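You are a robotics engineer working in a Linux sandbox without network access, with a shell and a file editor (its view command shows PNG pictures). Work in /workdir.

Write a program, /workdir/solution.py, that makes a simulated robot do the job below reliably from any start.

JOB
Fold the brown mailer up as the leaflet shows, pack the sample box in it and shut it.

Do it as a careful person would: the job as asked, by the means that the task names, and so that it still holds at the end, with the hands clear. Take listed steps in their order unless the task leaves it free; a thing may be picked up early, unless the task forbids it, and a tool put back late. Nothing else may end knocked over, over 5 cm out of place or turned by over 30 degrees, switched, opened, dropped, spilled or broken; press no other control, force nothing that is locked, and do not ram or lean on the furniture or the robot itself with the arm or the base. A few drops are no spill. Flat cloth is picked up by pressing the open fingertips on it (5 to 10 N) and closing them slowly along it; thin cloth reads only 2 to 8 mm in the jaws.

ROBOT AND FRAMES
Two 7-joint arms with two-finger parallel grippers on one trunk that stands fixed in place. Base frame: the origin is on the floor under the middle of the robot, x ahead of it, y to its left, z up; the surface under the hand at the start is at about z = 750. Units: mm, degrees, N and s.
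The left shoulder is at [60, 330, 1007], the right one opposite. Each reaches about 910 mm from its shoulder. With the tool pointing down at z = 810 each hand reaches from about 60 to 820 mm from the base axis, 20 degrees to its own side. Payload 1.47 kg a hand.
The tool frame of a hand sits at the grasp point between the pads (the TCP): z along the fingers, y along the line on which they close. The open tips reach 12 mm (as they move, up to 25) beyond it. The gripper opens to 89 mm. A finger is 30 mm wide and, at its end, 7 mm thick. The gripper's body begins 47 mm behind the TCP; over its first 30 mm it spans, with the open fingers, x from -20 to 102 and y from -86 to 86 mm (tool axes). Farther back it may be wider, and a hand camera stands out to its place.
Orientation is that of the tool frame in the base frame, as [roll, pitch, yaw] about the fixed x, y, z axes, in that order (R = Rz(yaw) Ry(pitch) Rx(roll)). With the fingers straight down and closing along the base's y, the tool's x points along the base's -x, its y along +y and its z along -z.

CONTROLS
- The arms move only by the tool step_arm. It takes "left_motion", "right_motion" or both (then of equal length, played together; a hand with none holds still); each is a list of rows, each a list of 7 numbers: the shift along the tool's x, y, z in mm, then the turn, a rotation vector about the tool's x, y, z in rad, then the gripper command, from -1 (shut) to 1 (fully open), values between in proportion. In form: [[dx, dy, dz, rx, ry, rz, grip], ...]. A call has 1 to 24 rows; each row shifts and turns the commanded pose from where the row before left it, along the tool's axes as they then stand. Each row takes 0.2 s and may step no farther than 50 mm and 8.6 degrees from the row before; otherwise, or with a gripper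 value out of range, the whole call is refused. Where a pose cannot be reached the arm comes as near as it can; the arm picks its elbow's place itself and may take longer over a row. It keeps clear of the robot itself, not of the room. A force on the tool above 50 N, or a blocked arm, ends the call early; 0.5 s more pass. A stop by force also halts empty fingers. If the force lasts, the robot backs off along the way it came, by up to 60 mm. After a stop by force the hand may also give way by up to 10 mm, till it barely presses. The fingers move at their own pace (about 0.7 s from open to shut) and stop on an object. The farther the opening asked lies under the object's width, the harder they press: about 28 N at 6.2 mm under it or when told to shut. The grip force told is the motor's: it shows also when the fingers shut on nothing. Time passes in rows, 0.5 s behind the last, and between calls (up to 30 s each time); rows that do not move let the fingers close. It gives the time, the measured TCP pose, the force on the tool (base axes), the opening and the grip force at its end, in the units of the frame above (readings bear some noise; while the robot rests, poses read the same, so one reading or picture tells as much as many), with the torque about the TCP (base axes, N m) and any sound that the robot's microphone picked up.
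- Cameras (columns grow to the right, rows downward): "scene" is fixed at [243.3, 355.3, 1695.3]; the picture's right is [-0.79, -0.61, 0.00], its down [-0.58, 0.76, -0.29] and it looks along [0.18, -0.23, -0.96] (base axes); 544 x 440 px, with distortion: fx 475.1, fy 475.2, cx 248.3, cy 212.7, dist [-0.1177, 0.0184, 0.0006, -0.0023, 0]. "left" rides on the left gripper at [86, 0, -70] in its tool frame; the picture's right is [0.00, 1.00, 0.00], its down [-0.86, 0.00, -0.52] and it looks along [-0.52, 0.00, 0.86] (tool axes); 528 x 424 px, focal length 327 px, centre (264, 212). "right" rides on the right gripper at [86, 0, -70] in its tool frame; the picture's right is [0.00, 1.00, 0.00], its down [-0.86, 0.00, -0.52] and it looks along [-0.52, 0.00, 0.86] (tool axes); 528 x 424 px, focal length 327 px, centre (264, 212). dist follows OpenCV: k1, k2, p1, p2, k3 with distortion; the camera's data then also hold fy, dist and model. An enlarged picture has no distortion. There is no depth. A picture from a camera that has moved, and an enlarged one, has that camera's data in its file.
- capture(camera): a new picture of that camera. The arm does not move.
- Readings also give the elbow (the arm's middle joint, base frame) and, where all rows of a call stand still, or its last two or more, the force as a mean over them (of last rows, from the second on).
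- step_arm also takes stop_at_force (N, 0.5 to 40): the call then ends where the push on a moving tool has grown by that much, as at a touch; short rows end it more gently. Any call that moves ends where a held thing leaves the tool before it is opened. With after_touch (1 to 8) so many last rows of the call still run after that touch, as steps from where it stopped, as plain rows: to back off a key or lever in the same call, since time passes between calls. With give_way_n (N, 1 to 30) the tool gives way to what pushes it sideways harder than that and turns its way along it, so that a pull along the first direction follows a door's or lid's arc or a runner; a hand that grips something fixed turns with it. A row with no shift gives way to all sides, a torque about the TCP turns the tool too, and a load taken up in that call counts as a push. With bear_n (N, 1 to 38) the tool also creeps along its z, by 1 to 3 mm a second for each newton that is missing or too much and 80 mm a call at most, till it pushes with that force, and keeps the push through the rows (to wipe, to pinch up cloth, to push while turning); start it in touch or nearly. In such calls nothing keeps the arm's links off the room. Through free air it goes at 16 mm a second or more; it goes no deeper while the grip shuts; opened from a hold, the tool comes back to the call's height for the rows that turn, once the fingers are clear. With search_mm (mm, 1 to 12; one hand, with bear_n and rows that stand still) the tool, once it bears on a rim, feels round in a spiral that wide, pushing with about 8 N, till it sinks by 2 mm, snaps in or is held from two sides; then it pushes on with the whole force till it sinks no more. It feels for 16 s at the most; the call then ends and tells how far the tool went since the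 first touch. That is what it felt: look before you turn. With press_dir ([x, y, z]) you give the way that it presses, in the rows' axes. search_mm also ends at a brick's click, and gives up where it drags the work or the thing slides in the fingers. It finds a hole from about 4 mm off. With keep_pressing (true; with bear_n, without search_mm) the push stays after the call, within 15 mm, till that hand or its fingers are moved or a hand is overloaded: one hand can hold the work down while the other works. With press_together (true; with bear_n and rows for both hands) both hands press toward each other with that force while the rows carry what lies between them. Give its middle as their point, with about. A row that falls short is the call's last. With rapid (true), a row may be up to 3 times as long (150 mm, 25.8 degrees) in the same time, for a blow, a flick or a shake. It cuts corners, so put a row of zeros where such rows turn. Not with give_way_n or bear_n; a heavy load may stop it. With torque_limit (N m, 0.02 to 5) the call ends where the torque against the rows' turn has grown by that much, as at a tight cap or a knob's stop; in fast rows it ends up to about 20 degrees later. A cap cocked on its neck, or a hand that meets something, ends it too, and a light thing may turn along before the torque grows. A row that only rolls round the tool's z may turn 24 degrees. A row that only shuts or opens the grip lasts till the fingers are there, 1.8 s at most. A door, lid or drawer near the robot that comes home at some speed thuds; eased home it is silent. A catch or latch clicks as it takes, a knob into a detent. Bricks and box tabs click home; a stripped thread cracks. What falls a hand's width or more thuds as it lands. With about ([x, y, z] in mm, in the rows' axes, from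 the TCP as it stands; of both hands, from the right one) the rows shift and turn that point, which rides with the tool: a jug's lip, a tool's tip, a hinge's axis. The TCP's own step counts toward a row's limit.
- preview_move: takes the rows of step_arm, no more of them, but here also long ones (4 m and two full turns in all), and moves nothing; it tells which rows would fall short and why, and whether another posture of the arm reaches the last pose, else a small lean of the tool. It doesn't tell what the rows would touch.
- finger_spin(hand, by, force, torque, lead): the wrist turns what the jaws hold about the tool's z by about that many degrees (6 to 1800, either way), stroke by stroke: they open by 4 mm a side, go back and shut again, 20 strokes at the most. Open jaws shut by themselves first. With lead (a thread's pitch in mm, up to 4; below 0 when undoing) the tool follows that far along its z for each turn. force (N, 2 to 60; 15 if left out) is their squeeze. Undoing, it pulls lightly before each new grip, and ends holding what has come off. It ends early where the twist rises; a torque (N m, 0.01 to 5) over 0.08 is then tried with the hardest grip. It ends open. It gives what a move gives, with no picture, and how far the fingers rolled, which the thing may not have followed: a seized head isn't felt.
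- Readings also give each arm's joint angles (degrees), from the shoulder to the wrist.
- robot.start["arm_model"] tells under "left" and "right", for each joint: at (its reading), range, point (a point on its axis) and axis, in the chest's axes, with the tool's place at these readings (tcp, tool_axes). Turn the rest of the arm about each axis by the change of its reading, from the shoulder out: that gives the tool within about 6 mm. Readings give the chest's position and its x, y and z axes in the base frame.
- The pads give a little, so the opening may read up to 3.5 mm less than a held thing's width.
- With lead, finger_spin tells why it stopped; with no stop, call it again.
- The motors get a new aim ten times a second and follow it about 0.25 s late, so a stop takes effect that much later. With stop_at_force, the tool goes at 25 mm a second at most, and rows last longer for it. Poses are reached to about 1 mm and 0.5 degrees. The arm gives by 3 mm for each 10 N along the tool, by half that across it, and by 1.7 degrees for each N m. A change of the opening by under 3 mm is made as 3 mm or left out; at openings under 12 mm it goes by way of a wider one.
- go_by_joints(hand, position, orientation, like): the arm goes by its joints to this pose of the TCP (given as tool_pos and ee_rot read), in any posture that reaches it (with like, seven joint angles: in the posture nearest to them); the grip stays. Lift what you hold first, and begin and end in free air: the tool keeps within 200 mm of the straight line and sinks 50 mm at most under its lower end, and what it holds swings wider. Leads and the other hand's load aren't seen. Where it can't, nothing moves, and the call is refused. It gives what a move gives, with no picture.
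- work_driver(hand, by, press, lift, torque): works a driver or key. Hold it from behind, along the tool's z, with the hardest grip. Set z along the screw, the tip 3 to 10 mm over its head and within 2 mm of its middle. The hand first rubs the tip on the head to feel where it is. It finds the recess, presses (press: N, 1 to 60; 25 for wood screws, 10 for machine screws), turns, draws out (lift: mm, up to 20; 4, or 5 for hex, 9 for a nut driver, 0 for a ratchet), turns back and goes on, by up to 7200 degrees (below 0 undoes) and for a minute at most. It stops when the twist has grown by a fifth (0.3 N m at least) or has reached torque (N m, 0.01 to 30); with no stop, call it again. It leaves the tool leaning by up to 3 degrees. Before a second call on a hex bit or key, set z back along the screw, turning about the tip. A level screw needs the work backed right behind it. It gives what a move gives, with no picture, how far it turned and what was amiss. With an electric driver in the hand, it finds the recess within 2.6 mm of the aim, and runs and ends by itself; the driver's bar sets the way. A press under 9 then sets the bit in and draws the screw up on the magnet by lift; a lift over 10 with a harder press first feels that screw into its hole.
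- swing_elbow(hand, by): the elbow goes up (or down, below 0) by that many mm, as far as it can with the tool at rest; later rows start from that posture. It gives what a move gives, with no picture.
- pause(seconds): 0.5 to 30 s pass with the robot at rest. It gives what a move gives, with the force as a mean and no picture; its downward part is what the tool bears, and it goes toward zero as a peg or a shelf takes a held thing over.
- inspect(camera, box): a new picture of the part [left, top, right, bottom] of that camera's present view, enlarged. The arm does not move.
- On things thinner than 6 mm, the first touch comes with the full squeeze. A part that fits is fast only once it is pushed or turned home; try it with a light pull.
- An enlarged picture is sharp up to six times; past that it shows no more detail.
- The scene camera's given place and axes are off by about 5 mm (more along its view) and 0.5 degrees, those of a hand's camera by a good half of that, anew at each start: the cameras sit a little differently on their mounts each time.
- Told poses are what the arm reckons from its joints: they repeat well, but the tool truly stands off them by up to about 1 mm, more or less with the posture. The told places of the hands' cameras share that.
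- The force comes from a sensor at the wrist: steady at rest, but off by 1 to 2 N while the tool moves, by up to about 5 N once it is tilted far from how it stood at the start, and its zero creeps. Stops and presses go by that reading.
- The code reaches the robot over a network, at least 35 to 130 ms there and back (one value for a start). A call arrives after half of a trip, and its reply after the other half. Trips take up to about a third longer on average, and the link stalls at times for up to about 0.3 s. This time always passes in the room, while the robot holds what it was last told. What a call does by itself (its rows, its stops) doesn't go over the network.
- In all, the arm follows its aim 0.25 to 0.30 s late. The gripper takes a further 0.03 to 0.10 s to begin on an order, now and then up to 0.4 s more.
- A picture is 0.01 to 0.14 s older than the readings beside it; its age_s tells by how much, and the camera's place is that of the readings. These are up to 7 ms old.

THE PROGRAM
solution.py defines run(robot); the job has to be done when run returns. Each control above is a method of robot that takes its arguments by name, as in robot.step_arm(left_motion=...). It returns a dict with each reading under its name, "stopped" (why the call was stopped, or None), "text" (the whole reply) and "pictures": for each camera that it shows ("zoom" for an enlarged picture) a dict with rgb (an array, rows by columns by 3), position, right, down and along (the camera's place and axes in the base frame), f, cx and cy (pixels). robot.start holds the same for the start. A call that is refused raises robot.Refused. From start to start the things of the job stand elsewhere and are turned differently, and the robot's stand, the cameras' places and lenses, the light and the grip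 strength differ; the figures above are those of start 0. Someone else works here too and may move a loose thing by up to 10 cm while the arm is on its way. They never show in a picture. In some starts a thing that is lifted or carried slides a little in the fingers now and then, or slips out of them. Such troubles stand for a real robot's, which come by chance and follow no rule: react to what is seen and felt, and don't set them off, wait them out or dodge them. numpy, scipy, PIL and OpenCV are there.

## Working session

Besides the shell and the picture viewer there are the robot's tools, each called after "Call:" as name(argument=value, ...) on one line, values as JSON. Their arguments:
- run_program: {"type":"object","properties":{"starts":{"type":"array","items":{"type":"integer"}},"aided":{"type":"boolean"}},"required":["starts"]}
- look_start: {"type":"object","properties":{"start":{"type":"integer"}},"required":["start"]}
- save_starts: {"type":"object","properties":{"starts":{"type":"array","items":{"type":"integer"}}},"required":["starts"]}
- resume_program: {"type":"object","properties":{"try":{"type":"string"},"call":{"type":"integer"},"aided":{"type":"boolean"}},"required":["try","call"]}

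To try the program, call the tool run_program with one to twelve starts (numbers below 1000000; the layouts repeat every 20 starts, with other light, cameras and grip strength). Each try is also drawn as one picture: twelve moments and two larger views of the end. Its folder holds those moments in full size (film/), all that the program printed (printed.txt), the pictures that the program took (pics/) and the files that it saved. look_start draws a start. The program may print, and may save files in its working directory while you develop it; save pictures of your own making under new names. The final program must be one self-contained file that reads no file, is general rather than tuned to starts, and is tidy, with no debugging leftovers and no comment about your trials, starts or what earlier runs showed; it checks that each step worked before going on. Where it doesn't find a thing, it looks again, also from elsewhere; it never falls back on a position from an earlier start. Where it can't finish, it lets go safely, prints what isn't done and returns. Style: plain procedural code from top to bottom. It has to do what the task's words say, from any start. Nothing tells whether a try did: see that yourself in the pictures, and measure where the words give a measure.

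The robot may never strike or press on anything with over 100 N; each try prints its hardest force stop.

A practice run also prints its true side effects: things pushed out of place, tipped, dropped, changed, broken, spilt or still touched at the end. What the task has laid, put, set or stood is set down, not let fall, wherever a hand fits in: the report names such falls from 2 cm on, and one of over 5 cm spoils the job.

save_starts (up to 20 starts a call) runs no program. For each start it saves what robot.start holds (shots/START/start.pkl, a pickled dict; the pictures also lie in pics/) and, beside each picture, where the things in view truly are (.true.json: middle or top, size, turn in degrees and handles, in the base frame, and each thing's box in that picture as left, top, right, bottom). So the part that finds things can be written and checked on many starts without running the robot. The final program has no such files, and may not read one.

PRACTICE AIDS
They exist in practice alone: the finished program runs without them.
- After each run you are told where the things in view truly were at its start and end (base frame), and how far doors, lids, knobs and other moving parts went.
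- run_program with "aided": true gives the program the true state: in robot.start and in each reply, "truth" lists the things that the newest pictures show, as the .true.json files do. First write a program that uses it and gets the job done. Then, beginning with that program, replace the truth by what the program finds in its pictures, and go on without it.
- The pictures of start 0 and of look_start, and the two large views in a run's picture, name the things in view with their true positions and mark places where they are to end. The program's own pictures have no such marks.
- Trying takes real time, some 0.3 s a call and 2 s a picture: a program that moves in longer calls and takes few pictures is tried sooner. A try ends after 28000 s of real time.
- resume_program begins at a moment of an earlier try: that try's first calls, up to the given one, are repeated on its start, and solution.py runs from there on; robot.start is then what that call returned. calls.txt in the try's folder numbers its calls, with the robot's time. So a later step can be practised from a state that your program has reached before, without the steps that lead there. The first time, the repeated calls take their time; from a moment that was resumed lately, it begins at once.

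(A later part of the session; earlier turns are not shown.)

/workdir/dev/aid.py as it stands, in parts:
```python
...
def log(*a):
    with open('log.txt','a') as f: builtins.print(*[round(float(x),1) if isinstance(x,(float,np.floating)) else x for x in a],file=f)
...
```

Call:
run_program(starts=[48,49,51,52,53,55], aided=true)

```text
start 48: the program ran to its end; ended at 1515 s after 679 calls; force stops 0; side effects: none; picture: runs/063_start48/film.png
truly, at the start (base frame, mm): brown mailer middle [426.0, 170.0, 751.0], turned -138.0 degrees; sample box middle [314.0, -115.0, 763.0], turned -4.0 degrees; brown mailer inside top [428.0, 167.0, 753.0], turned -138.0 degrees; brown mailer left front ear middle [459.0, 311.0, 751.0], turned to -0.0 degrees (shut 90.0, open 0.0); brown mailer left wall top middle [540.0, 274.0, 751.0], turned to 0.0 degrees (shut 90.0, open 0.0); brown mailer left outer wall middle [518.0, 254.0, 751.0], turned to -0.0 degrees (shut 90.0, open 0.0); brown mailer left inner wall middle [561.0, 294.0, 751.0], turned to 0.0 degrees (shut 90.0, open 0.0); brown mailer front wall middle [370.0, 231.0, 751.0], turned to 0.0 degrees (shut 90.0, open 0.0); brown mailer left back ear middle [569.0, 190.0, 751.0], turned to 0.0 degrees (shut 90.0, open 0.0); brown mailer back wall middle [482.0, 109.0, 751.0], turned to -0.0 degrees (shut 90.0, open 0.0); brown mailer right back ear middle [392.0, 29.0, 751.0], turned to 0.0 degrees (shut 90.0, open 0.0); brown mailer right lid wing middle [459.0, -24.0, 751.0], turned to 0.0 degrees (shut 90.0, open 0.0); brown mailer right wall top middle [311.0, 65.0, 751.0], turned to 0.0 degrees (shut 90.0, open 0.0); brown mailer right inner wall middle [290.0, 46.0, 751.0],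 turned to 0.0 degrees (shut 90.0, open 0.0); brown mailer left lid wing middle [616.0, 119.0, 751.0], turned to 0.0 degrees (shut 90.0, open 0.0); brown mailer right outer wall middle [333.0, 86.0, 751.0], turned to -0.0 degrees (shut 90.0, open 0.0)
truly, at the end (base frame, mm): brown mailer middle [396.0, -3.0, 751.0], turned -89.0 degrees; brown mailer left wall top middle [393.0, 92.0, 805.0], turned to 89.9 degrees (shut 90.0, open 0.0); brown mailer right wall top middle [398.0, -98.0, 805.0], turned to 88.5 degrees (shut 90.0, open 0.0); brown mailer left outer wall middle [393.0, 95.0, 778.0], turned to 89.5 degrees (shut 90.0, open 0.0); brown mailer left lid wing middle [394.0, 82.0, 783.0], turned to 96.8 degrees (shut 90.0, open 0.0); brown mailer left inner wall middle [394.0, 88.0, 779.0], turned to 89.4 degrees (shut 90.0, open 0.0); brown mailer right outer wall middle [398.0, -102.0, 778.0], turned to 89.5 degrees (shut 90.0, open 0.0); brown mailer right lid wing middle [398.0, -88.0, 783.0], turned to 95.3 degrees (shut 90.0, open 0.0); brown mailer right inner wall middle [398.0, -94.0, 779.0], turned to 90.8 degrees (shut 90.0, open 0.0); brown mailer lid middle [396.0, -3.0, 802.0], turned to 91.3 degrees (shut 90.0, open 0.0); brown mailer front wall middle [339.0, -4.0, 778.0], turned to 89.3 degrees (shut 90.0, open 0.0); brown mailer tuck flap middle [342.0, -4.0, 777.0], turned to 88.2 degrees (shut 90.0, open 0.0); brown mailer back wall middle [452.0, -2.0, 778.0], turned to 91.1 degrees (shut 90.0, open 0.0)
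truly, parts that move: brown mailer left front ear turns from 90 (shut) to 0 (open) degrees: -0 at the start, -55 to 162.4 on the way, 89.5 at the end; brown mailer left wall top turns from 90 (shut) to 0 (open) degrees: 0 at the start, -0.8 to 98.8 on the way, 89.9 at the end; brown mailer left outer wall turns from 90 (shut) to 0 (open) degrees: -0 at the start, -0 to 90.7 on the way, 89.5 at the end; brown mailer left inner wall turns from 90 (shut) to 0 (open) degrees: 0 at the start, 0 to 108.3 on the way, 89.4 at the end; brown mailer front wall turns from 90 (shut) to 0 (open) degrees: 0 at the start, 0 to 153.8 on the way, 89.3 at the end; brown mailer left back ear turns from 90 (shut) to 0 (open) degrees: 0 at the start, -61.2 to 163.1 on the way, 89.5 at the end; brown mailer back wall turns from 90 (shut) to 0 (open) degrees: -0 at the start, -0 to 156.8 on the way, 91.1 at the end; brown mailer right back ear turns from 90 (shut) to 0 (open) degrees: 0 at the start, -61.2 to 159.9 on the way, 89.5 at the end

start 49: the program ran to its end; ended at 1435 s after 650 calls; force stops 0; side effects: none; picture: runs/063_start49/film.png
truly, at the start (base frame, mm): brown mailer middle [459.0, 78.0, 751.0], turned -111.0 degrees; sample box middle [510.0, -204.0, 763.0], turned 107.0 degrees; brown mailer inside top [463.0, 77.0, 753.0], turned -111.0 degrees; brown mailer left front ear middle [425.0, 219.0, 751.0], turned to -0.0 degrees (shut 90.0, open 0.0); brown mailer left outer wall middle [503.0, 195.0, 751.0], turned to -0.0 degrees (shut 90.0, open 0.0); brown mailer left wall top middle [513.0, 223.0, 751.0], turned to 0.0 degrees (shut 90.0, open 0.0); brown mailer left inner wall middle [524.0, 250.0, 751.0], turned to 0.0 degrees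 (shut 90.0, open 0.0); brown mailer front wall middle [381.0, 107.0, 751.0], turned to 0.0 degrees (shut 90.0, open 0.0); brown mailer left back ear middle [577.0, 161.0, 751.0], turned to 0.0 degrees (shut 90.0, open 0.0); brown mailer right inner wall middle [394.0, -94.0, 751.0], turned to 0.0 degrees (shut 90.0, open 0.0); brown mailer right wall top middle [404.0, -67.0, 751.0], turned to 0.0 degrees (shut 90.0, open 0.0); brown mailer back wall middle [537.0, 49.0, 751.0], turned to -0.0 degrees (shut 90.0, open 0.0); brown mailer right back ear middle [493.0, -63.0, 751.0], turned to 0.0 degrees (shut 90.0, open 0.0); brown mailer right outer wall middle [415.0, -39.0, 751.0], turned to -0.0 degrees (shut 90.0, open 0.0); brown mailer left lid wing middle [651.0, 119.0, 751.0], turned to 0.0 degrees (shut 90.0, open 0.0); brown mailer right lid wing middle [576.0, -80.0, 751.0], turned to 0.0 degrees (shut 90.0, open 0.0)
truly, at the end (base frame, mm): brown mailer left wall top middle [436.0, 91.0, 805.0], turned to 89.5 degrees (shut 90.0, open 0.0); brown mailer right wall top middle [456.0, -99.0, 805.0], turned to 88.5 degrees (shut 90.0, open 0.0); brown mailer left outer wall middle [436.0, 94.0, 778.0], turned to 89.5 degrees (shut 90.0, open 0.0); brown mailer right lid wing middle [455.0, -88.0, 783.0], turned to 97.8 degrees (shut 90.0, open 0.0); brown mailer right outer wall middle [456.0, -102.0, 778.0], turned to 89.5 degrees (shut 90.0, open 0.0); brown mailer left lid wing middle [437.0, 80.0, 783.0], turned to 96.4 degrees (shut 90.0, open 0.0); brown mailer right inner wall middle [456.0, -95.0, 779.0], turned to 90.7 degrees (shut 90.0, open 0.0); brown mailer left inner wall middle [437.0, 87.0, 779.0], turned to 89.8 degrees (shut 90.0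, open 0.0); brown mailer lid middle [447.0, -4.0, 802.0], turned to 91.2 degrees (shut 90.0, open 0.0); brown mailer front wall middle [390.0, -10.0, 778.0], turned to 89.3 degrees (shut 90.0, open 0.0); brown mailer tuck flap middle [393.0, -10.0, 777.0], turned to 88.3 degrees (shut 90.0, open 0.0); brown mailer back wall middle [502.0, 2.0, 778.0], turned to 91.2 degrees (shut 90.0, open 0.0)
truly, parts that move: brown mailer left front ear turns from 90 (shut) to 0 (open) degrees: -0 at the start, -56.9 to 164.9 on the way, 89.5 at the end; brown mailer left outer wall turns from 90 (shut) to 0 (open) degrees: -0 at the start, -0 to 90.6 on the way, 89.5 at the end; brown mailer left wall top turns from 90 (shut) to 0 (open) degrees: 0 at the start, -0.7 to 98.5 on the way, 89.5 at the end; brown mailer left inner wall turns from 90 (shut) to 0 (open) degrees: 0 at the start, 0 to 109.7 on the way, 89.8 at the end; brown mailer front wall turns from 90 (shut) to 0 (open) degrees: 0 at the start, 0 to 154.5 on the way, 89.3 at the end; brown mailer left back ear turns from 90 (shut) to 0 (open) degrees: 0 at the start, -59.9 to 157.5 on the way, 89.5 at the end; brown mailer right inner wall turns from 90 (shut) to 0 (open) degrees: 0 at the start, 0 to 106.1 on the way, 90.7 at the end; brown mailer right wall top turns from 90 (shut) to 0 (open) degrees: 0 at the start, -0.7 to 98.4 on the way, 88.5 at the end

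start 51: the program ran to its end; ended at 1428 s after 637 calls; force stops 0; side effects: none; picture: runs/063_start51/film.png
truly, at the start (base frame, mm): brown mailer middle [417.0, 338.0, 751.0], turned -115.0 degrees; sample box middle [350.0, -27.0, 763.0], turned 16.0 degrees; brown mailer inside top [420.0, 336.0, 753.0], turned -115.0 degrees; brown mailer front wall middle [342.0, 373.0, 751.0], turned to 0.0 degrees (shut 90.0, open 0.0); brown mailer left front ear middle [394.0, 481.0, 751.0], turned to -0.0 degrees (shut 90.0, open 0.0); brown mailer right front ear middle [292.0, 264.0, 751.0], turned to -0.0 degrees (shut 90.0, open 0.0); brown mailer right back ear middle [440.0, 195.0, 751.0], turned to 0.0 degrees (shut 90.0, open 0.0); brown mailer right lid wing middle [522.0, 172.0, 751.0], turned to 0.0 degrees (shut 90.0, open 0.0); brown mailer left outer wall middle [470.0, 451.0, 751.0], turned to -0.0 degrees (shut 90.0, open 0.0); brown mailer left wall top middle [483.0, 478.0, 751.0], turned to 0.0 degrees (shut 90.0, open 0.0); brown mailer right inner wall middle [339.0, 171.0, 751.0], turned to 0.0 degrees (shut 90.0, open 0.0); brown mailer right wall top middle [351.0, 198.0, 751.0], turned to 0.0 degrees (shut 90.0, open 0.0); brown mailer right outer wall middle [364.0, 225.0, 751.0], turned to -0.0 degrees (shut 90.0, open 0.0); brown mailer left inner wall middle [495.0, 505.0, 751.0], turned to 0.0 degrees (shut 90.0, open 0.0); brown mailer back wall middle [492.0, 303.0, 751.0], turned to -0.0 degrees (shut 90.0, open 0.0); brown mailer lid middle [566.0, 268.0, 751.0], turned to -0.0 degrees (shut 90.0, open 0.0)
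truly, at the end (base frame, mm): brown mailer left wall top middle [422.0, 95.0, 805.0], turned to 88.6 degrees (shut 90.0, open 0.0); brown mailer right wall top middle [422.0, -95.0, 805.0], turned to 88.4 degrees (shut 90.0, open 0.0); brown mailer left outer wall middle [422.0, 99.0, 778.0], turned to 89.5 degrees (shut 90.0, open 0.0); brown mailer left lid wing middle [422.0, 85.0, 783.0], turned to 96.9 degrees (shut 90.0, open 0.0); brown mailer left inner wall middle [422.0, 92.0, 779.0], turned to 90.6 degrees (shut 90.0, open 0.0); brown mailer right outer wall middle [422.0, -98.0, 778.0], turned to 89.5 degrees (shut 90.0, open 0.0); brown mailer right lid wing middle [422.0, -85.0, 783.0], turned to 96.4 degrees (shut 90.0, open 0.0); brown mailer right inner wall middle [422.0, -91.0, 779.0], turned to 90.8 degrees (shut 90.0, open 0.0); brown mailer lid middle [423.0, 0.0, 802.0], turned to 91.3 degrees (shut 90.0, open 0.0); brown mailer front wall middle [365.0, 0.0, 778.0], turned to 89.3 degrees (shut 90.0, open 0.0); brown mailer tuck flap middle [368.0, 0.0, 777.0], turned to 88.2 degrees (shut 90.0, open 0.0); brown mailer back wall middle [478.0, 0.0, 778.0], turned to 91.1 degrees (shut 90.0, open 0.0)
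truly, parts that move: brown mailer front wall turns from 90 (shut) to 0 (open) degrees: 0 at the start, 0 to 153.9 on the way, 89.3 at the end; brown mailer left front ear turns from 90 (shut) to 0 (open) degrees: -0 at the start, -55.9 to 159.9 on the way, 89.5 at the end; brown mailer right front ear turns from 90 (shut) to 0 (open) degrees: -0 at the start, -55.9 to 164.7 on the way, 89.6 at the end; brown mailer right back ear turns from 90 (shut) to 0 (open) degrees: 0 at the start, -62.7 to 159 on the way, 89.5 at the end; brown mailer right lid wing turns from 90 (shut) to 0 (open) degrees: 0 at the start, 0 to 161.1 on the way, 96.4 at the end; brown mailer left outer wall turns from 90 (shut) to 0 (open) degrees: -0 at the start, -0 to 90.6 on the way, 89.5 at the end; brown mailer left wall top turns from 90 (shut) to 0 (open) degrees: 0 at the start, -0.7 to 98.6 on the way, 88.6 at the end; brown mailer right inner wall turns from 90 (shut) to 0 (open) degrees: 0 at the start, 0 to 109.9 on the way, 90.8 at the end
Trouble: the sample box is not in the fingers

start 52: the program ran to its end; ended at 460 s after 254 calls; force stops 0; side effects: none; picture: runs/063_start52/film.png
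truly, at the start (base frame, mm): brown mailer middle [429.0, 166.0, 751.0], turned -119.0 degrees; sample box middle [399.0, -214.0, 763.0], turned 121.0 degrees; brown mailer inside top [432.0, 164.0, 753.0], turned -119.0 degrees; brown mailer left inner wall middle [518.0, 327.0, 751.0], turned to 0.0 degrees (shut 90.0, open 0.0); brown mailer left back ear middle [558.0, 231.0, 751.0], turned to 0.0 degrees (shut 90.0, open 0.0); brown mailer left wall top middle [504.0, 301.0, 751.0], turned to 0.0 degrees (shut 90.0, open 0.0); brown mailer left outer wall middle [489.0, 275.0, 751.0], turned to -0.0 degrees (shut 90.0, open 0.0); brown mailer left lid wing middle [625.0, 178.0, 751.0], turned to 0.0 degrees (shut 90.0, open 0.0); brown mailer left front ear middle [415.0, 310.0, 751.0], turned to -0.0 degrees (shut 90.0, open 0.0); brown mailer back wall middle [501.0, 125.0, 751.0], turned to -0.0 degrees (shut 90.0, open 0.0); brown mailer right lid wing middle [522.0, -8.0, 751.0], turned to 0.0 degrees (shut 90.0, open 0.0); brown mailer lid middle [573.0, 86.0, 751.0], turned to -0.0 degrees (shut 90.0, open 0.0); brown mailer right back ear middle [442.0, 21.0, 751.0], turned to 0.0 degrees (shut 90.0, open 0.0); brown mailer right inner wall middle [339.0, 4.0, 751.0], turned to 0.0 degrees (shut 90.0, open 0.0); brown mailer front wall middle [356.0, 206.0, 751.0], turned to 0.0 degrees (shut 90.0, open 0.0); brown mailer right wall top middle [354.0, 30.0, 751.0], turned to 0.0 degrees (shut 90.0, open 0.0)
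truly, at the end (base frame, mm): brown mailer middle [386.0, -2.0, 751.0], turned -89.0 degrees; sample box middle [400.0, -409.0, 763.0], turned 90.0 degrees; brown mailer inside top [390.0, -2.0, 753.0], turned -89.0 degrees; brown mailer left inner wall middle [383.0, 182.0, 753.0], turned to 0.4 degrees (shut 90.0, open 0.0); brown mailer right inner wall middle [389.0, -186.0, 752.0], turned to 0.1 degrees (shut 90.0, open 0.0); brown mailer left wall top middle [383.0, 153.0, 752.0], turned to 0.4 degrees (shut 90.0, open 0.0); brown mailer right front ear middle [306.0, -123.0, 752.0], turned to -0.0 degrees (shut 90.0, open 0.0); brown mailer right wall top middle [388.0, -157.0, 752.0], turned to 0.1 degrees (shut 90.0, open 0.0); brown mailer left front ear middle [302.0, 116.0, 752.0], turned to 0.0 degrees (shut 90.0, open 0.0); brown mailer left outer wall middle [384.0, 123.0, 752.0], turned to 0.6 degrees (shut 90.0, open 0.0); brown mailer right outer wall middle [388.0, -127.0, 752.0], turned to 0.1 degrees (shut 90.0, open 0.0); brown mailer left back ear middle [465.0, 119.0, 758.0], turned to 0.2 degrees (shut 90.0, open 0.0); brown mailer right back ear middle [469.0, -120.0, 758.0], turned to 0.1 degrees (shut 90.0, open 0.0); brown mailer front wall middle [303.0, -3.0, 752.0], turned to 0.9 degrees (shut 90.0, open 0.0); brown mailer left lid wing middle [546.0, 107.0, 778.0], turned to 0.5 degrees (shut 90.0, open 0.0); brown mailer right lid wing middle [550.0, -105.0, 778.0], turned to 0.1 degrees (shut 90.0, open 0.0)
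truly, parts that move: brown mailer left inner wall turns from 90 (shut) to 0 (open) degrees: 0 at the start, 0 to 0.4 on the way, 0.4 at the end; brown mailer left back ear turns from 90 (shut) to 0 (open) degrees: 0 at the start, 0 to 0.2 on the way, 0.2 at the end; brown mailer left wall top turns from 90 (shut) to 0 (open) degrees: 0 at the start, 0 to 0.5 on the way, 0.4 at the end; brown mailer left outer wall turns from 90 (shut) to 0 (open) degrees: -0 at the start, -0 to 0.7 on the way, 0.6 at the end; brown mailer left lid wing turns from 90 (shut) to 0 (open) degrees: 0 at the start, 0 to 0.6 on the way, 0.5 at the end; brown mailer left front ear turns from 90 (shut) to 0 (open) degrees: -0 at the start, -0 to -0 on the way, 0 at the end; brown mailer back wall turns from 90 (shut) to 0 (open) degrees: -0 at the start, -0 to 41.1 on the way, 14 at the end; brown mailer right lid wing turns from 90 (shut) to 0 (open) degrees: 0 at the start, 0 to 0.1 on the way, 0.1 at the end
Trouble: something is in the way of the right hand
Trouble: something is in the way of the right hand
Trouble: something is in the way of the right hand
Trouble: something is in the way of the right hand

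start 53: the program ran to its end; ended at 1520 s after 684 calls; force stops 1, the hardest at 50 N; side effects: none; picture: runs/063_start53/film.png
truly, at the start (base frame, mm): brown mailer middle [385.0, 144.0, 751.0], turned -17.0 degrees; sample box middle [545.0, -68.0, 763.0], turned -155.0 degrees; brown mailer inside top [386.0, 148.0, 753.0], turned -17.0 degrees; brown mailer right front ear middle [476.0, 31.0, 751.0], turned to -0.0 degrees (shut 90.0, open 0.0); brown mailer front wall middle [361.0, 65.0, 751.0], turned to 0.0 degrees (shut 90.0, open 0.0); brown mailer back wall middle [409.0, 224.0, 751.0], turned to -0.0 degrees (shut 90.0, open 0.0); brown mailer right outer wall middle [504.0, 108.0, 751.0], turned to -0.0 degrees (shut 90.0, open 0.0); brown mailer right wall top middle [533.0, 99.0, 751.0], turned to 0.0 degrees (shut 90.0, open 0.0); brown mailer right inner wall middle [561.0, 91.0, 751.0], turned to 0.0 degrees (shut 90.0, open 0.0); brown mailer lid middle [432.0, 301.0, 751.0], turned to -0.0 degrees (shut 90.0, open 0.0); brown mailer left back ear middle [293.0, 256.0, 751.0], turned to 0.0 degrees (shut 90.0, open 0.0); brown mailer left lid wing middle [330.0, 333.0, 751.0], turned to 0.0 degrees (shut 90.0, open 0.0); brown mailer right back ear middle [523.0, 188.0, 751.0], turned to 0.0 degrees (shut 90.0, open 0.0); brown mailer right lid wing middle [534.0, 272.0, 751.0], turned to 0.0 degrees (shut 90.0, open 0.0); brown mailer left outer wall middle [265.0, 180.0, 751.0], turned to -0.0 degrees (shut 90.0, open 0.0); brown mailer tuck flap middle [454.0, 376.0, 751.0], turned to -0.0 degrees (shut 90.0, open 0.0)
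truly, at the end (base frame, mm): brown mailer middle [395.0, -3.0, 751.0], turned -83.0 degrees; brown mailer left wall top middle [383.0, 92.0, 805.0], turned to 89.5 degrees (shut 90.0, open 0.0); brown mailer right wall top middle [407.0, -97.0, 805.0], turned to 86.6 degrees (shut 90.0, open 0.0); brown mailer left outer wall middle [383.0, 95.0, 778.0], turned to 89.5 degrees (shut 90.0, open 0.0); brown mailer left lid wing middle [384.0, 81.0, 783.0], turned to 96.4 degrees (shut 90.0, open 0.0); brown mailer right lid wing middle [405.0, -86.0, 783.0], turned to 98.2 degrees (shut 90.0, open 0.0); brown mailer right outer wall middle [407.0, -101.0, 778.0], turned to 89.5 degrees (shut 90.0, open 0.0); brown mailer left inner wall middle [383.0, 88.0, 779.0], turned to 89.7 degrees (shut 90.0, open 0.0); brown mailer right inner wall middle [406.0, -94.0, 779.0], turned to 92.6 degrees (shut 90.0, open 0.0); brown mailer lid middle [395.0, -3.0, 802.0], turned to 91.3 degrees (shut 90.0, open 0.0); brown mailer front wall middle [338.0, -10.0, 778.0], turned to 89.3 degrees (shut 90.0, open 0.0); brown mailer tuck flap middle [341.0, -10.0, 777.0], turned to 88.2 degrees (shut 90.0, open 0.0); brown mailer back wall middle [450.0, 4.0, 778.0], turned to 91.2 degrees (shut 90.0, open 0.0)
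truly, parts that move: brown mailer right front ear turns from 90 (shut) to 0 (open) degrees: -0 at the start, -50.9 to 160.1 on the way, 89.5 at the end; brown mailer front wall turns from 90 (shut) to 0 (open) degrees: 0 at the start, 0 to 152.4 on the way, 89.3 at the end; brown mailer back wall turns from 90 (shut) to 0 (open) degrees: -0 at the start, -0.1 to 154.5 on the way, 91.2 at the end; brown mailer right outer wall turns from 90 (shut) to 0 (open) degrees: -0 at the start, -0 to 90.5 on the way, 89.5 at the end; brown mailer right wall top turns from 90 (shut) to 0 (open) degrees: 0 at the start, -0.6 to 98.5 on the way, 86.6 at the end; brown mailer right inner wall turns from 90 (shut) to 0 (open) degrees: 0 at the start, 0 to 109.7 on the way, 92.6 at the end; brown mailer lid turns from 90 (shut) to 0 (open) degrees: -0 at the start, -63.1 to 91.3 on the way, 91.3 at the end; brown mailer left back ear turns from 90 (shut) to 0 (open) degrees: 0 at the start, -53.5 to 157.8 on the way, 89.5 at the end
Trouble: the right hand ran into something

start 55: the program ran to its end; ended at 696 s after 319 calls; force stops 1, the hardest at 50 N; side effects: none; picture: runs/063_start55/film.png
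truly, at the start (base frame, mm): brown mailer middle [548.0, 136.0, 751.0], turned -35.0 degrees; sample box middle [529.0, -91.0, 763.0], turned -50.0 degrees; brown mailer inside top [550.0, 140.0, 753.0], turned -35.0 degrees; brown mailer front wall middle [501.0, 68.0, 751.0], turned to 0.0 degrees (shut 90.0, open 0.0); brown mailer right front ear middle [600.0, 1.0, 751.0], turned to -0.0 degrees (shut 90.0, open 0.0); brown mailer left inner wall middle [396.0, 241.0, 751.0], turned to 0.0 degrees (shut 90.0, open 0.0); brown mailer left wall top middle [420.0, 224.0, 751.0], turned to 0.0 degrees (shut 90.0, open 0.0); brown mailer left front ear middle [403.0, 137.0, 751.0], turned to -0.0 degrees (shut 90.0, open 0.0); brown mailer left outer wall middle [445.0, 207.0, 751.0], turned to -0.0 degrees (shut 90.0, open 0.0); brown mailer left back ear middle [496.0, 271.0, 751.0], turned to 0.0 degrees (shut 90.0, open 0.0); brown mailer right outer wall middle [651.0, 65.0, 751.0], turned to -0.0 degrees (shut 90.0, open 0.0); brown mailer right wall top middle [675.0, 48.0, 751.0], turned to 0.0 degrees (shut 90.0, open 0.0); brown mailer right inner wall middle [699.0, 32.0, 751.0], turned to 0.0 degrees (shut 90.0, open 0.0); brown mailer left lid wing middle [555.0, 333.0, 751.0], turned to 0.0 degrees (shut 90.0, open 0.0); brown mailer back wall middle [595.0, 205.0, 751.0], turned to -0.0 degrees (shut 90.0, open 0.0); brown mailer right back ear middle [693.0, 136.0, 751.0], turned to 0.0 degrees (shut 90.0, open 0.0)
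truly, at the end (base frame, mm): brown mailer middle [443.0, -4.0, 751.0], turned -84.0 degrees; sample box middle [400.0, -410.0, 763.0], turned -90.0 degrees; brown mailer inside top [447.0, -3.0, 753.0], turned -84.0 degrees; brown mailer left inner wall middle [424.0, 179.0, 753.0], turned to 0.4 degrees (shut 90.0, open 0.0); brown mailer left lid wing middle [571.0, 117.0, 823.0], turned to 0.4 degrees (shut 90.0, open 0.0); brown mailer left wall top middle [427.0, 150.0, 752.0], turned to 0.4 degrees (shut 90.0, open 0.0); brown mailer right front ear middle [375.0, -131.0, 752.0], turned to 0.2 degrees (shut 90.0, open 0.0); brown mailer right inner wall middle [463.0, -187.0, 752.0], turned to 0.2 degrees (shut 90.0, open 0.0); brown mailer left outer wall middle [430.0, 121.0, 752.0], turned to 0.6 degrees (shut 90.0, open 0.0); brown mailer right wall top middle [460.0, -158.0, 752.0], turned to 0.2 degrees (shut 90.0, open 0.0); brown mailer left front ear middle [349.0, 107.0, 752.0], turned to 0.8 degrees (shut 90.0, open 0.0); brown mailer right outer wall middle [457.0, -128.0, 752.0], turned to 0.3 degrees (shut 90.0, open 0.0); brown mailer left back ear middle [506.0, 123.0, 768.0], turned to 0.2 degrees (shut 90.0, open 0.0); brown mailer right lid wing middle [593.0, -95.0, 823.0], turned to 0.1 degrees (shut 90.0, open 0.0); brown mailer right back ear middle [531.0, -115.0, 768.0], turned to 0.0 degrees (shut 90.0, open 0.0); brown mailer front wall middle [361.0, -13.0, 752.0], turned to 0.3 degrees (shut 90.0, open 0.0)
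truly, parts that move: brown mailer front wall turns from 90 (shut) to 0 (open) degrees: 0 at the start, -0.1 to 5.1 on the way, 0.3 at the end; brown mailer right front ear turns from 90 (shut) to 0 (open) degrees: -0 at the start, -0 to 0.2 on the way, 0.2 at the end; brown mailer left inner wall turns from 90 (shut) to 0 (open) degrees: 0 at the start, 0 to 0.5 on the way, 0.4 at the end; brown mailer left wall top turns from 90 (shut) to 0 (open) degrees: 0 at the start, 0 to 0.6 on the way, 0.4 at the end; brown mailer left front ear turns from 90 (shut) to 0 (open) degrees: -0 at the start, -0 to 0.8 on the way, 0.8 at the end; brown mailer left outer wall turns from 90 (shut) to 0 (open) degrees: -0 at the start, -0 to 0.8 on the way, 0.6 at the end; brown mailer left back ear turns from 90 (shut) to 0 (open) degrees: 0 at the start, 0 to 0.2 on the way, 0.2 at the end; brown mailer right outer wall turns from 90 (shut) to 0 (open) degrees: -0 at the start, -0 to 0.4 on the way, 0.3 at the end
Trouble: the right hand ran into something
```

```bash
cd /workdir
dev/sum | sed 's/raise the back wall;//; s/[0-9]*s \([a-z]\)/\1/g'
```

```text
== runs/063_start48
plan 196.0 403.0 424.0 [424.9 169.6 -47.5];plan 196.0 387.0 432.0 [400.4  -1.1   0.1];plan 196.0 383.0 428.0 [387.7  -0.8   0.1];crease the back wall;291s front wall up;front wall up;back wall up;left earin;right earin;set the wallupright;lock the left side;lock the right side;left wing in;right wing in;tuck flap over;put the sample box in;shut the lid;
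look19 317 d-0.3,2.7,-0.4,-0.7 F=90 B=90 Lid=86/91 T=91 lO=89/90 lW=90/90 lI=90/89 l
== runs/063_start49
plan 296.0 431.0 476.0 [457.4  82.  -20.8];plan 296.0 431.0 476.0 [432.8   1.9   0.4];crease the back wall;216s front wall up;front wall up;back wall up;left earin;right earin;set the wallupright;lock the left side;lock the right side;left wing in;right wing in;tuck flap over;put the sample box in;shut the lid;
look18 267 d-1.3,-4.2,-0.1,0.5 F=90 B=89 Lid=85/91 T=85 lO=90/90 lW=90/90 lI=90/90 l
== runs/063_start51
recover the sample box inot in the fingers;plan 248.0 420 465 [420.9 338.3 -25.4];plan 248.0 420 465 [419.6  -0.8   0.1];crease the back wall;284s front wall up;back wall up;left earin;right earin;set the wallupright;lock the left side;lock the right side;left wing in;right wing in;tuck flap over;put the sample box in;shut the lid;
look17 323 d-0.8,3.8,0.1,0.1 F=90/89 B=90 Lid=85/91 T=87 lO=89/90 lW=97/89 lI=90/91 
== runs/063_start52
plan 248.0 383.0 428.0 [428.3 165.9 -29.3];plan 248.0 383.0 416.0 [382.8   0.4  -0.1];crease the back wall;238s recover something iin the way of the right hand;raise the back wall;recover something iin the way of the right hand;raise the back wall;recover something iin the way of the right hand;raise the back wall;recover something iin the way of the right hand;TROUBLE could not raise the back wall;
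look08 338 d-0.6,-0.2,-1.0,-0.4 B=14
== runs/063_start53
plan 196.0 387.0 432.0 [387.7 145.8  73.4];plan 196.0 387.0 432.0 [395.3 -19.5  34.8];plan 196.0 387.0 432.0 [386.    2.6   0. ];crease the back wall;307s front wall up;  ! stopped in row 4 (left hand): the force on the tool passed itlimit at 50 N (the readingare from after the stop);recover the right hand ran into something;front wall up;back wall up;left earin;right earin;set the wallupright;lock the left side;lock the right side;left wing in;right wing in;tuck flap over;put the sample box in;shut the lid;
look19 271 d0.0,-4.9,-0.4,-0.2 F=90 B=89 Lid=86/91 T=90 lO=89/90 lW=90/90 lI=90/90 l
== runs/063_start55
plan 300.0 435.0 480.0 [553.6 138.5  55.5];plan 300.0 435.0 480.0 [446.3 -23.7  35. ];plan 300.0 435.0 480.0 [435.1   1.6   0. ];crease the back wall;318s front wall up;front wall up;front wall up;  ! stopped in row 9 (left hand): the force on the tool passed itlimit at 50 N (the readingare from after the stop);recover the right hand ran into something;front wall up;TROUBLE could not front wall up;
look10 401 d-0.1,0.5,-0.4,-1.0 B=41
```

```bash
cd /workdir; cat > dev/sum <<'E'
#!/bin/bash
# short account of all starts of a run: repeated steps, troubles
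cd /workdir; n=${1:-$(ls -d runs/* | tail -1 | sed 's/_start.*//;s/runs.//')}; for d in runs/${n}_start*; do echo "== $d strokes $(($(grep -c ' plan ' $d/log.txt)-1)); repeats: $(grep STEP $d/log.txt | sed 's/.*STEP //; s/ d-\?[0-9]*,.*//; s/ |.*//' | uniq -c | awk '$1>1' | tr -s ' ' | tr '\n' ';')"; grep "recover\|TROUBLE\|  ! " $d/log.txt | grep -v "held thing left" | sed 's/ d-\?[0-9]*,.*//; s/ (the readings.*//; s/; the commanded.*//' | cut -c1-130;  grep look $d/log.txt | tail -1 | grep -o "^[0-9]*s\|Lid=[^ ]* T=[^ ]*" | tr '\n' ' '; echo; done
E
for d in runs/058_start{0,2,5,14} runs/061_start{23,38} runs/063_start{48,49,51,53,55}; do echo == $d; awk '/STEP fold the front/{p=1} /STEP fold the back/{p=0} p' $d/log.txt | grep " push \| under \|s 70 \|  ! .*limit" | sed 's/B=4[0-9]//; s/ [lr][OWI]=[0-9]//g; s/|L/ L/; s/ R.*//' | cut -c1-100 | paste - - - | sed 's/\t[0-9]*s/ ;/g'; done; awk '/STEP crease/{p=1} p' runs/063_start52/log.txt | head -18 | cut -c1-130;  sed -n 1,6p runs/063_start51/log.txt | cut -c1-120
```

```text
== runs/058_start0
700s push -0.3 -1.1 [-10.1   0.1   3.4] d1,-1,-0,0|F=1  L-2.0,-1.1,23.2 ; under [-6.9 -1.3  2.2] d2,-1,-0,0|F=6  L-1.5,-1.2,23.1 ; 70 d4,-1,-0,1|F=62  L0.7,-2.6,21.6
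== runs/058_start2
278s push -0.1 -1.5 [-9.9 -0.2  3.1] d1,-0,-0,0| L-0.9,0.3,22.5 ; under [-6.3 -1.3  0.2] d2,-0,-0,1|F=5  L-0.4,0.4,22.4 ; 70 d3,-1,-0,1|F=64  L1.6,-1.1,21.3
== runs/058_start5
351s push -0.2 -1.9 [-9.1  0.7  2.2] d1,1,-1,1| L0.3,-1.4,23.1 ; under [-6.   0.9 -1.4] d1,1,-1,1|F=6  L0.0,0.2,23.8 ; 70 d2,1,-1,1|F=64  L0.9,-0.6,23.2
== runs/058_start14
412s push -0.0 -1.4 [-9.9 -0.   2.6] d1,0,-1,1| L-1.5,2.2,24.6 ; under [-6.3 -0.7  0.5] d2,0,-1,1|F=5  L-1.0,1.8,24.4 ; 70 d3,0,-1,2|F=64  L0.9,0.1,23.5
== runs/061_start23
312s push -0.6 0.1 [-11.3  -0.7   4.2] d0,-1,-1,0| L-0.8,1.2,24.9 ; under [-7.1 -0.7 -0.8] d1,-1,-1,0|F=6  L-0.4,1.0,24.8 ; 70 d2,-1,-1,1|F=64  L0.8,0.1,24.1
== runs/061_start38
590s push -0.3 -0.9 [-13.   -1.2   6.6] d1,0,-0,0| L-0.6,-1.2,23.4 ; under [-8.1 -1.3  3.5] d2,0,-0,0|F=2  L-0.3,0.3,23.6 ; 70 d4,-1,-0,2| L0.3,-0.1,23.4
675s push -0.2 -0.1 [-10.4  -0.    3.7] d0,0,-0,0| L-1.7,1.4,22.8 ; under [-6.6 -0.4  0.5] d1,0,-0,0|F=6  L-0.9,-0.3,22.3 ; 70 d2,0,-0,1|F=64  L0.2,-0.6,21.8
== runs/063_start48
378s push 0.0 -1.8 [-9.1  0.9  2.9] d0,1,-0,1| L0.5,-0.7,22.5 ; under [-6.3 -0.7  0.1] d1,1,-0,1|F=2  L0.8,-0.7,22.6 ; 70 d3,-0,-0,2| L1.2,-1.0,22.5
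463s push 0.0 -1.4 [-8.3  0.4  2.8] d0,0,-0,0| L-1.1,0.1,23.1 ; under [-6.3 -1.   0.1] d1,0,-0,1|F=6  L0.2,-0.1,22.6 ; 70 d1,0,-0,1|F=63  L1.0,-0.7,22.0
== runs/063_start49
311s push -0.1 -0.6 [-11.   -0.5   3.8] d1,-0,-0,-1| L-0.8,-1.2,22.5 ; under [-5.6 -0.8  0.6] d2,-0,-0,0| L-0.3,-1.1,22.5 ; 70 d3,-0,-0,0| L-0.3,-1.1,22.7
393s push -0.1 -0.1 [-12.2  -0.6   4.6] d1,0,-0,-0| L-0.2,-0.5,22.1 ; under [-6.9 -0.3  0.5] d2,0,-0,-0|F=5  L0.1,-0.5,22.1 ; 70 d3,0,-0,1|F=64  L0.9,-0.5,21.7
== runs/063_start51
375s push 0.3 -1.9 [-7.6  0.4  2.1] d0,-1,0,0| L-1.4,1.2,23.8 ; under [-6.1 -0.   0.4] d1,-1,0,1|F=6  L-1.0,0.7,23.6 ; 70 d2,-1,0,1|F=64  L-0.0,-0.2,22.9
== runs/063_start53
399s push 0.1 -1.6 [-9.2  0.2  3. ] d2,-0,-0,0| L-0.7,-0.1,23.2 ; under [-5.5 -0.2 -0.3] d3,-0,-0,0|F=2  L-0.1,-0.4,23.0	  ! stopped in row 4 (left hand): the force on the tool passed its limit at 50 N (the readings are f
453s push -0.0 -0.4 [-11.5  -0.6   3.9] d2,0,-0,-0| L-1.1,0.4,23.0 ; under [-7.  -0.2  0.2] d3,-1,-0,-0|F=3  L-0.7,0.3,22.9 ; 70 d5,-1,-0,1|F=60  L0.7,-1.1,21.8
== runs/063_start55
420s push -0.1 0.0 [-10.6   0.4   3.8] d1,0,-0,-1| L-1.2,0.4,23.4 ; under [-5.7 -0.5 -0.8] d2,0,-0,0|F=1  L-1.1,1.3,23.8 ; 70 d3,-0,-0,0| L-0.7,0.8,23.6
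506s push -0.3 0.1 [-11.9  -1.2   4.5] d0,1,-0,-0| L-1.2,1.0,23.5 ; under [-6.7 -1.1  1.4] d2,1,-0,-0| L-0.5,0.8,23.3 ; 70 d2,1,-0,1| L-0.3,0.7,23.3
  ! stopped in row 9 (left hand): the force on the tool passed its limit at 50 N (the readings are f ; push -0.2 -0.7 [-10.6  -1.8   3.7] d2,1,-0,-1| L-1.4,1.6,23.5 ; under [-5.7 -0.9  0.6] d2,-0,-0,0|F=5  L-0.9,1.3,23.2
648s 70 d2,-0,-0,0| L-0.5,1.3,23.2		
169s STEP crease the back wall d-0,-0,0,-1||L0.7,-0.8,-1.8
204s push -0.9 -0.7 [-11.2  -0.2   3.4] d-0,-0,0,-1||L-0.1,-0.5,20.8 R-11.2,0.4,3.8
207s under [-7.6 -1.1  0.6] d0,-1,2,0 tilt2|B=2|L1.0,-0.7,20.4 R-7.5,-0.5,0.9
208s 4 d0,-1,4,0 tilt4|B=4|L1.0,-0.8,20.4 R-4.9,-0.4,-0.4
209s 8 d1,-1,6,0 tilt7|F=1 B=6|L1.0,-0.7,20.4 R-3.8,-0.4,-0.6
211s 15 d2,-1,12,0 tilt12|F=3 B=12|L0.9,-0.7,20.5 R-3.1,-0.3,-1.0
213s 25 d4,-1,21,0 tilt21|F=5 B=20 Lid=2|L0.8,-0.4,21.1 R-2.3,-1.3,-1.0
215s 35 d8,-1,30,0 tilt31|F=5 B=30 Lid=2|L0.9,-0.6,20.8 R-2.8,-0.4,-0.3
217s 45 d15,-1,38,0 tilt42|F=5 B=41 Lid=2|L1.0,-0.7,20.5 R-3.9,-0.9,1.4
219s 35 d9,-1,29,0 tilt31|F=4 B=31 Lid=2|L1.0,-0.8,20.5 R-3.4,-0.4,1.2
220s 25 d4,-1,21,0 tilt22|F=2 B=22 Lid=1|L0.8,-0.7,20.6
222s 15 d2,-1,14,0 tilt14|F=1 B=14 Lid=1|L0.8,-0.7,20.5
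227s creased d2,-1,14,0 tilt14|F=1 B=14|L0.3,-0.2,-1.2
238s look04 300 d0.9,0.3,14.0,-0.3 B=0/14
238s STEP raise the back wall d1,0,14,-0 tilt14|F=1 B=14|L0.6,-0.5,-2.1
274s recover something is in the way of the right hand d-1,0,-1,-0|F=1 B=14|L0.1,2.1,21.2 R-0.5,-0.1,0.8
293s look05 335 d-0.5,0.0,-1.0,-0.3 B=14
293s STEP raise the back wall d-1,0,-1,-0|F=1|L-0.1,-0.7,-1.9
14s samples [(247.24898529052734, array([352.8, -28.6]), 15.945395469665527), (236.42323303222656, array([352.6, -23.3])
26s samples [(234.47588348388672, array([345.1, -26.5]), 16.699241638183594)] d-3,338,0,-25||
32s carried 43.9 d-3,338,0,-25||
32s recover the sample box is not in the fingers d-3,338,0,-25||
45s samples [(246.55998992919922, array([425.1,  13.1]), 16.260204315185547), (241.74732208251953, array([424.8,  19.5])
57s samples [(236.00839233398438, array([416.2,  15.3]), 16.699243545532227)] d-3,338,0,-25||
```

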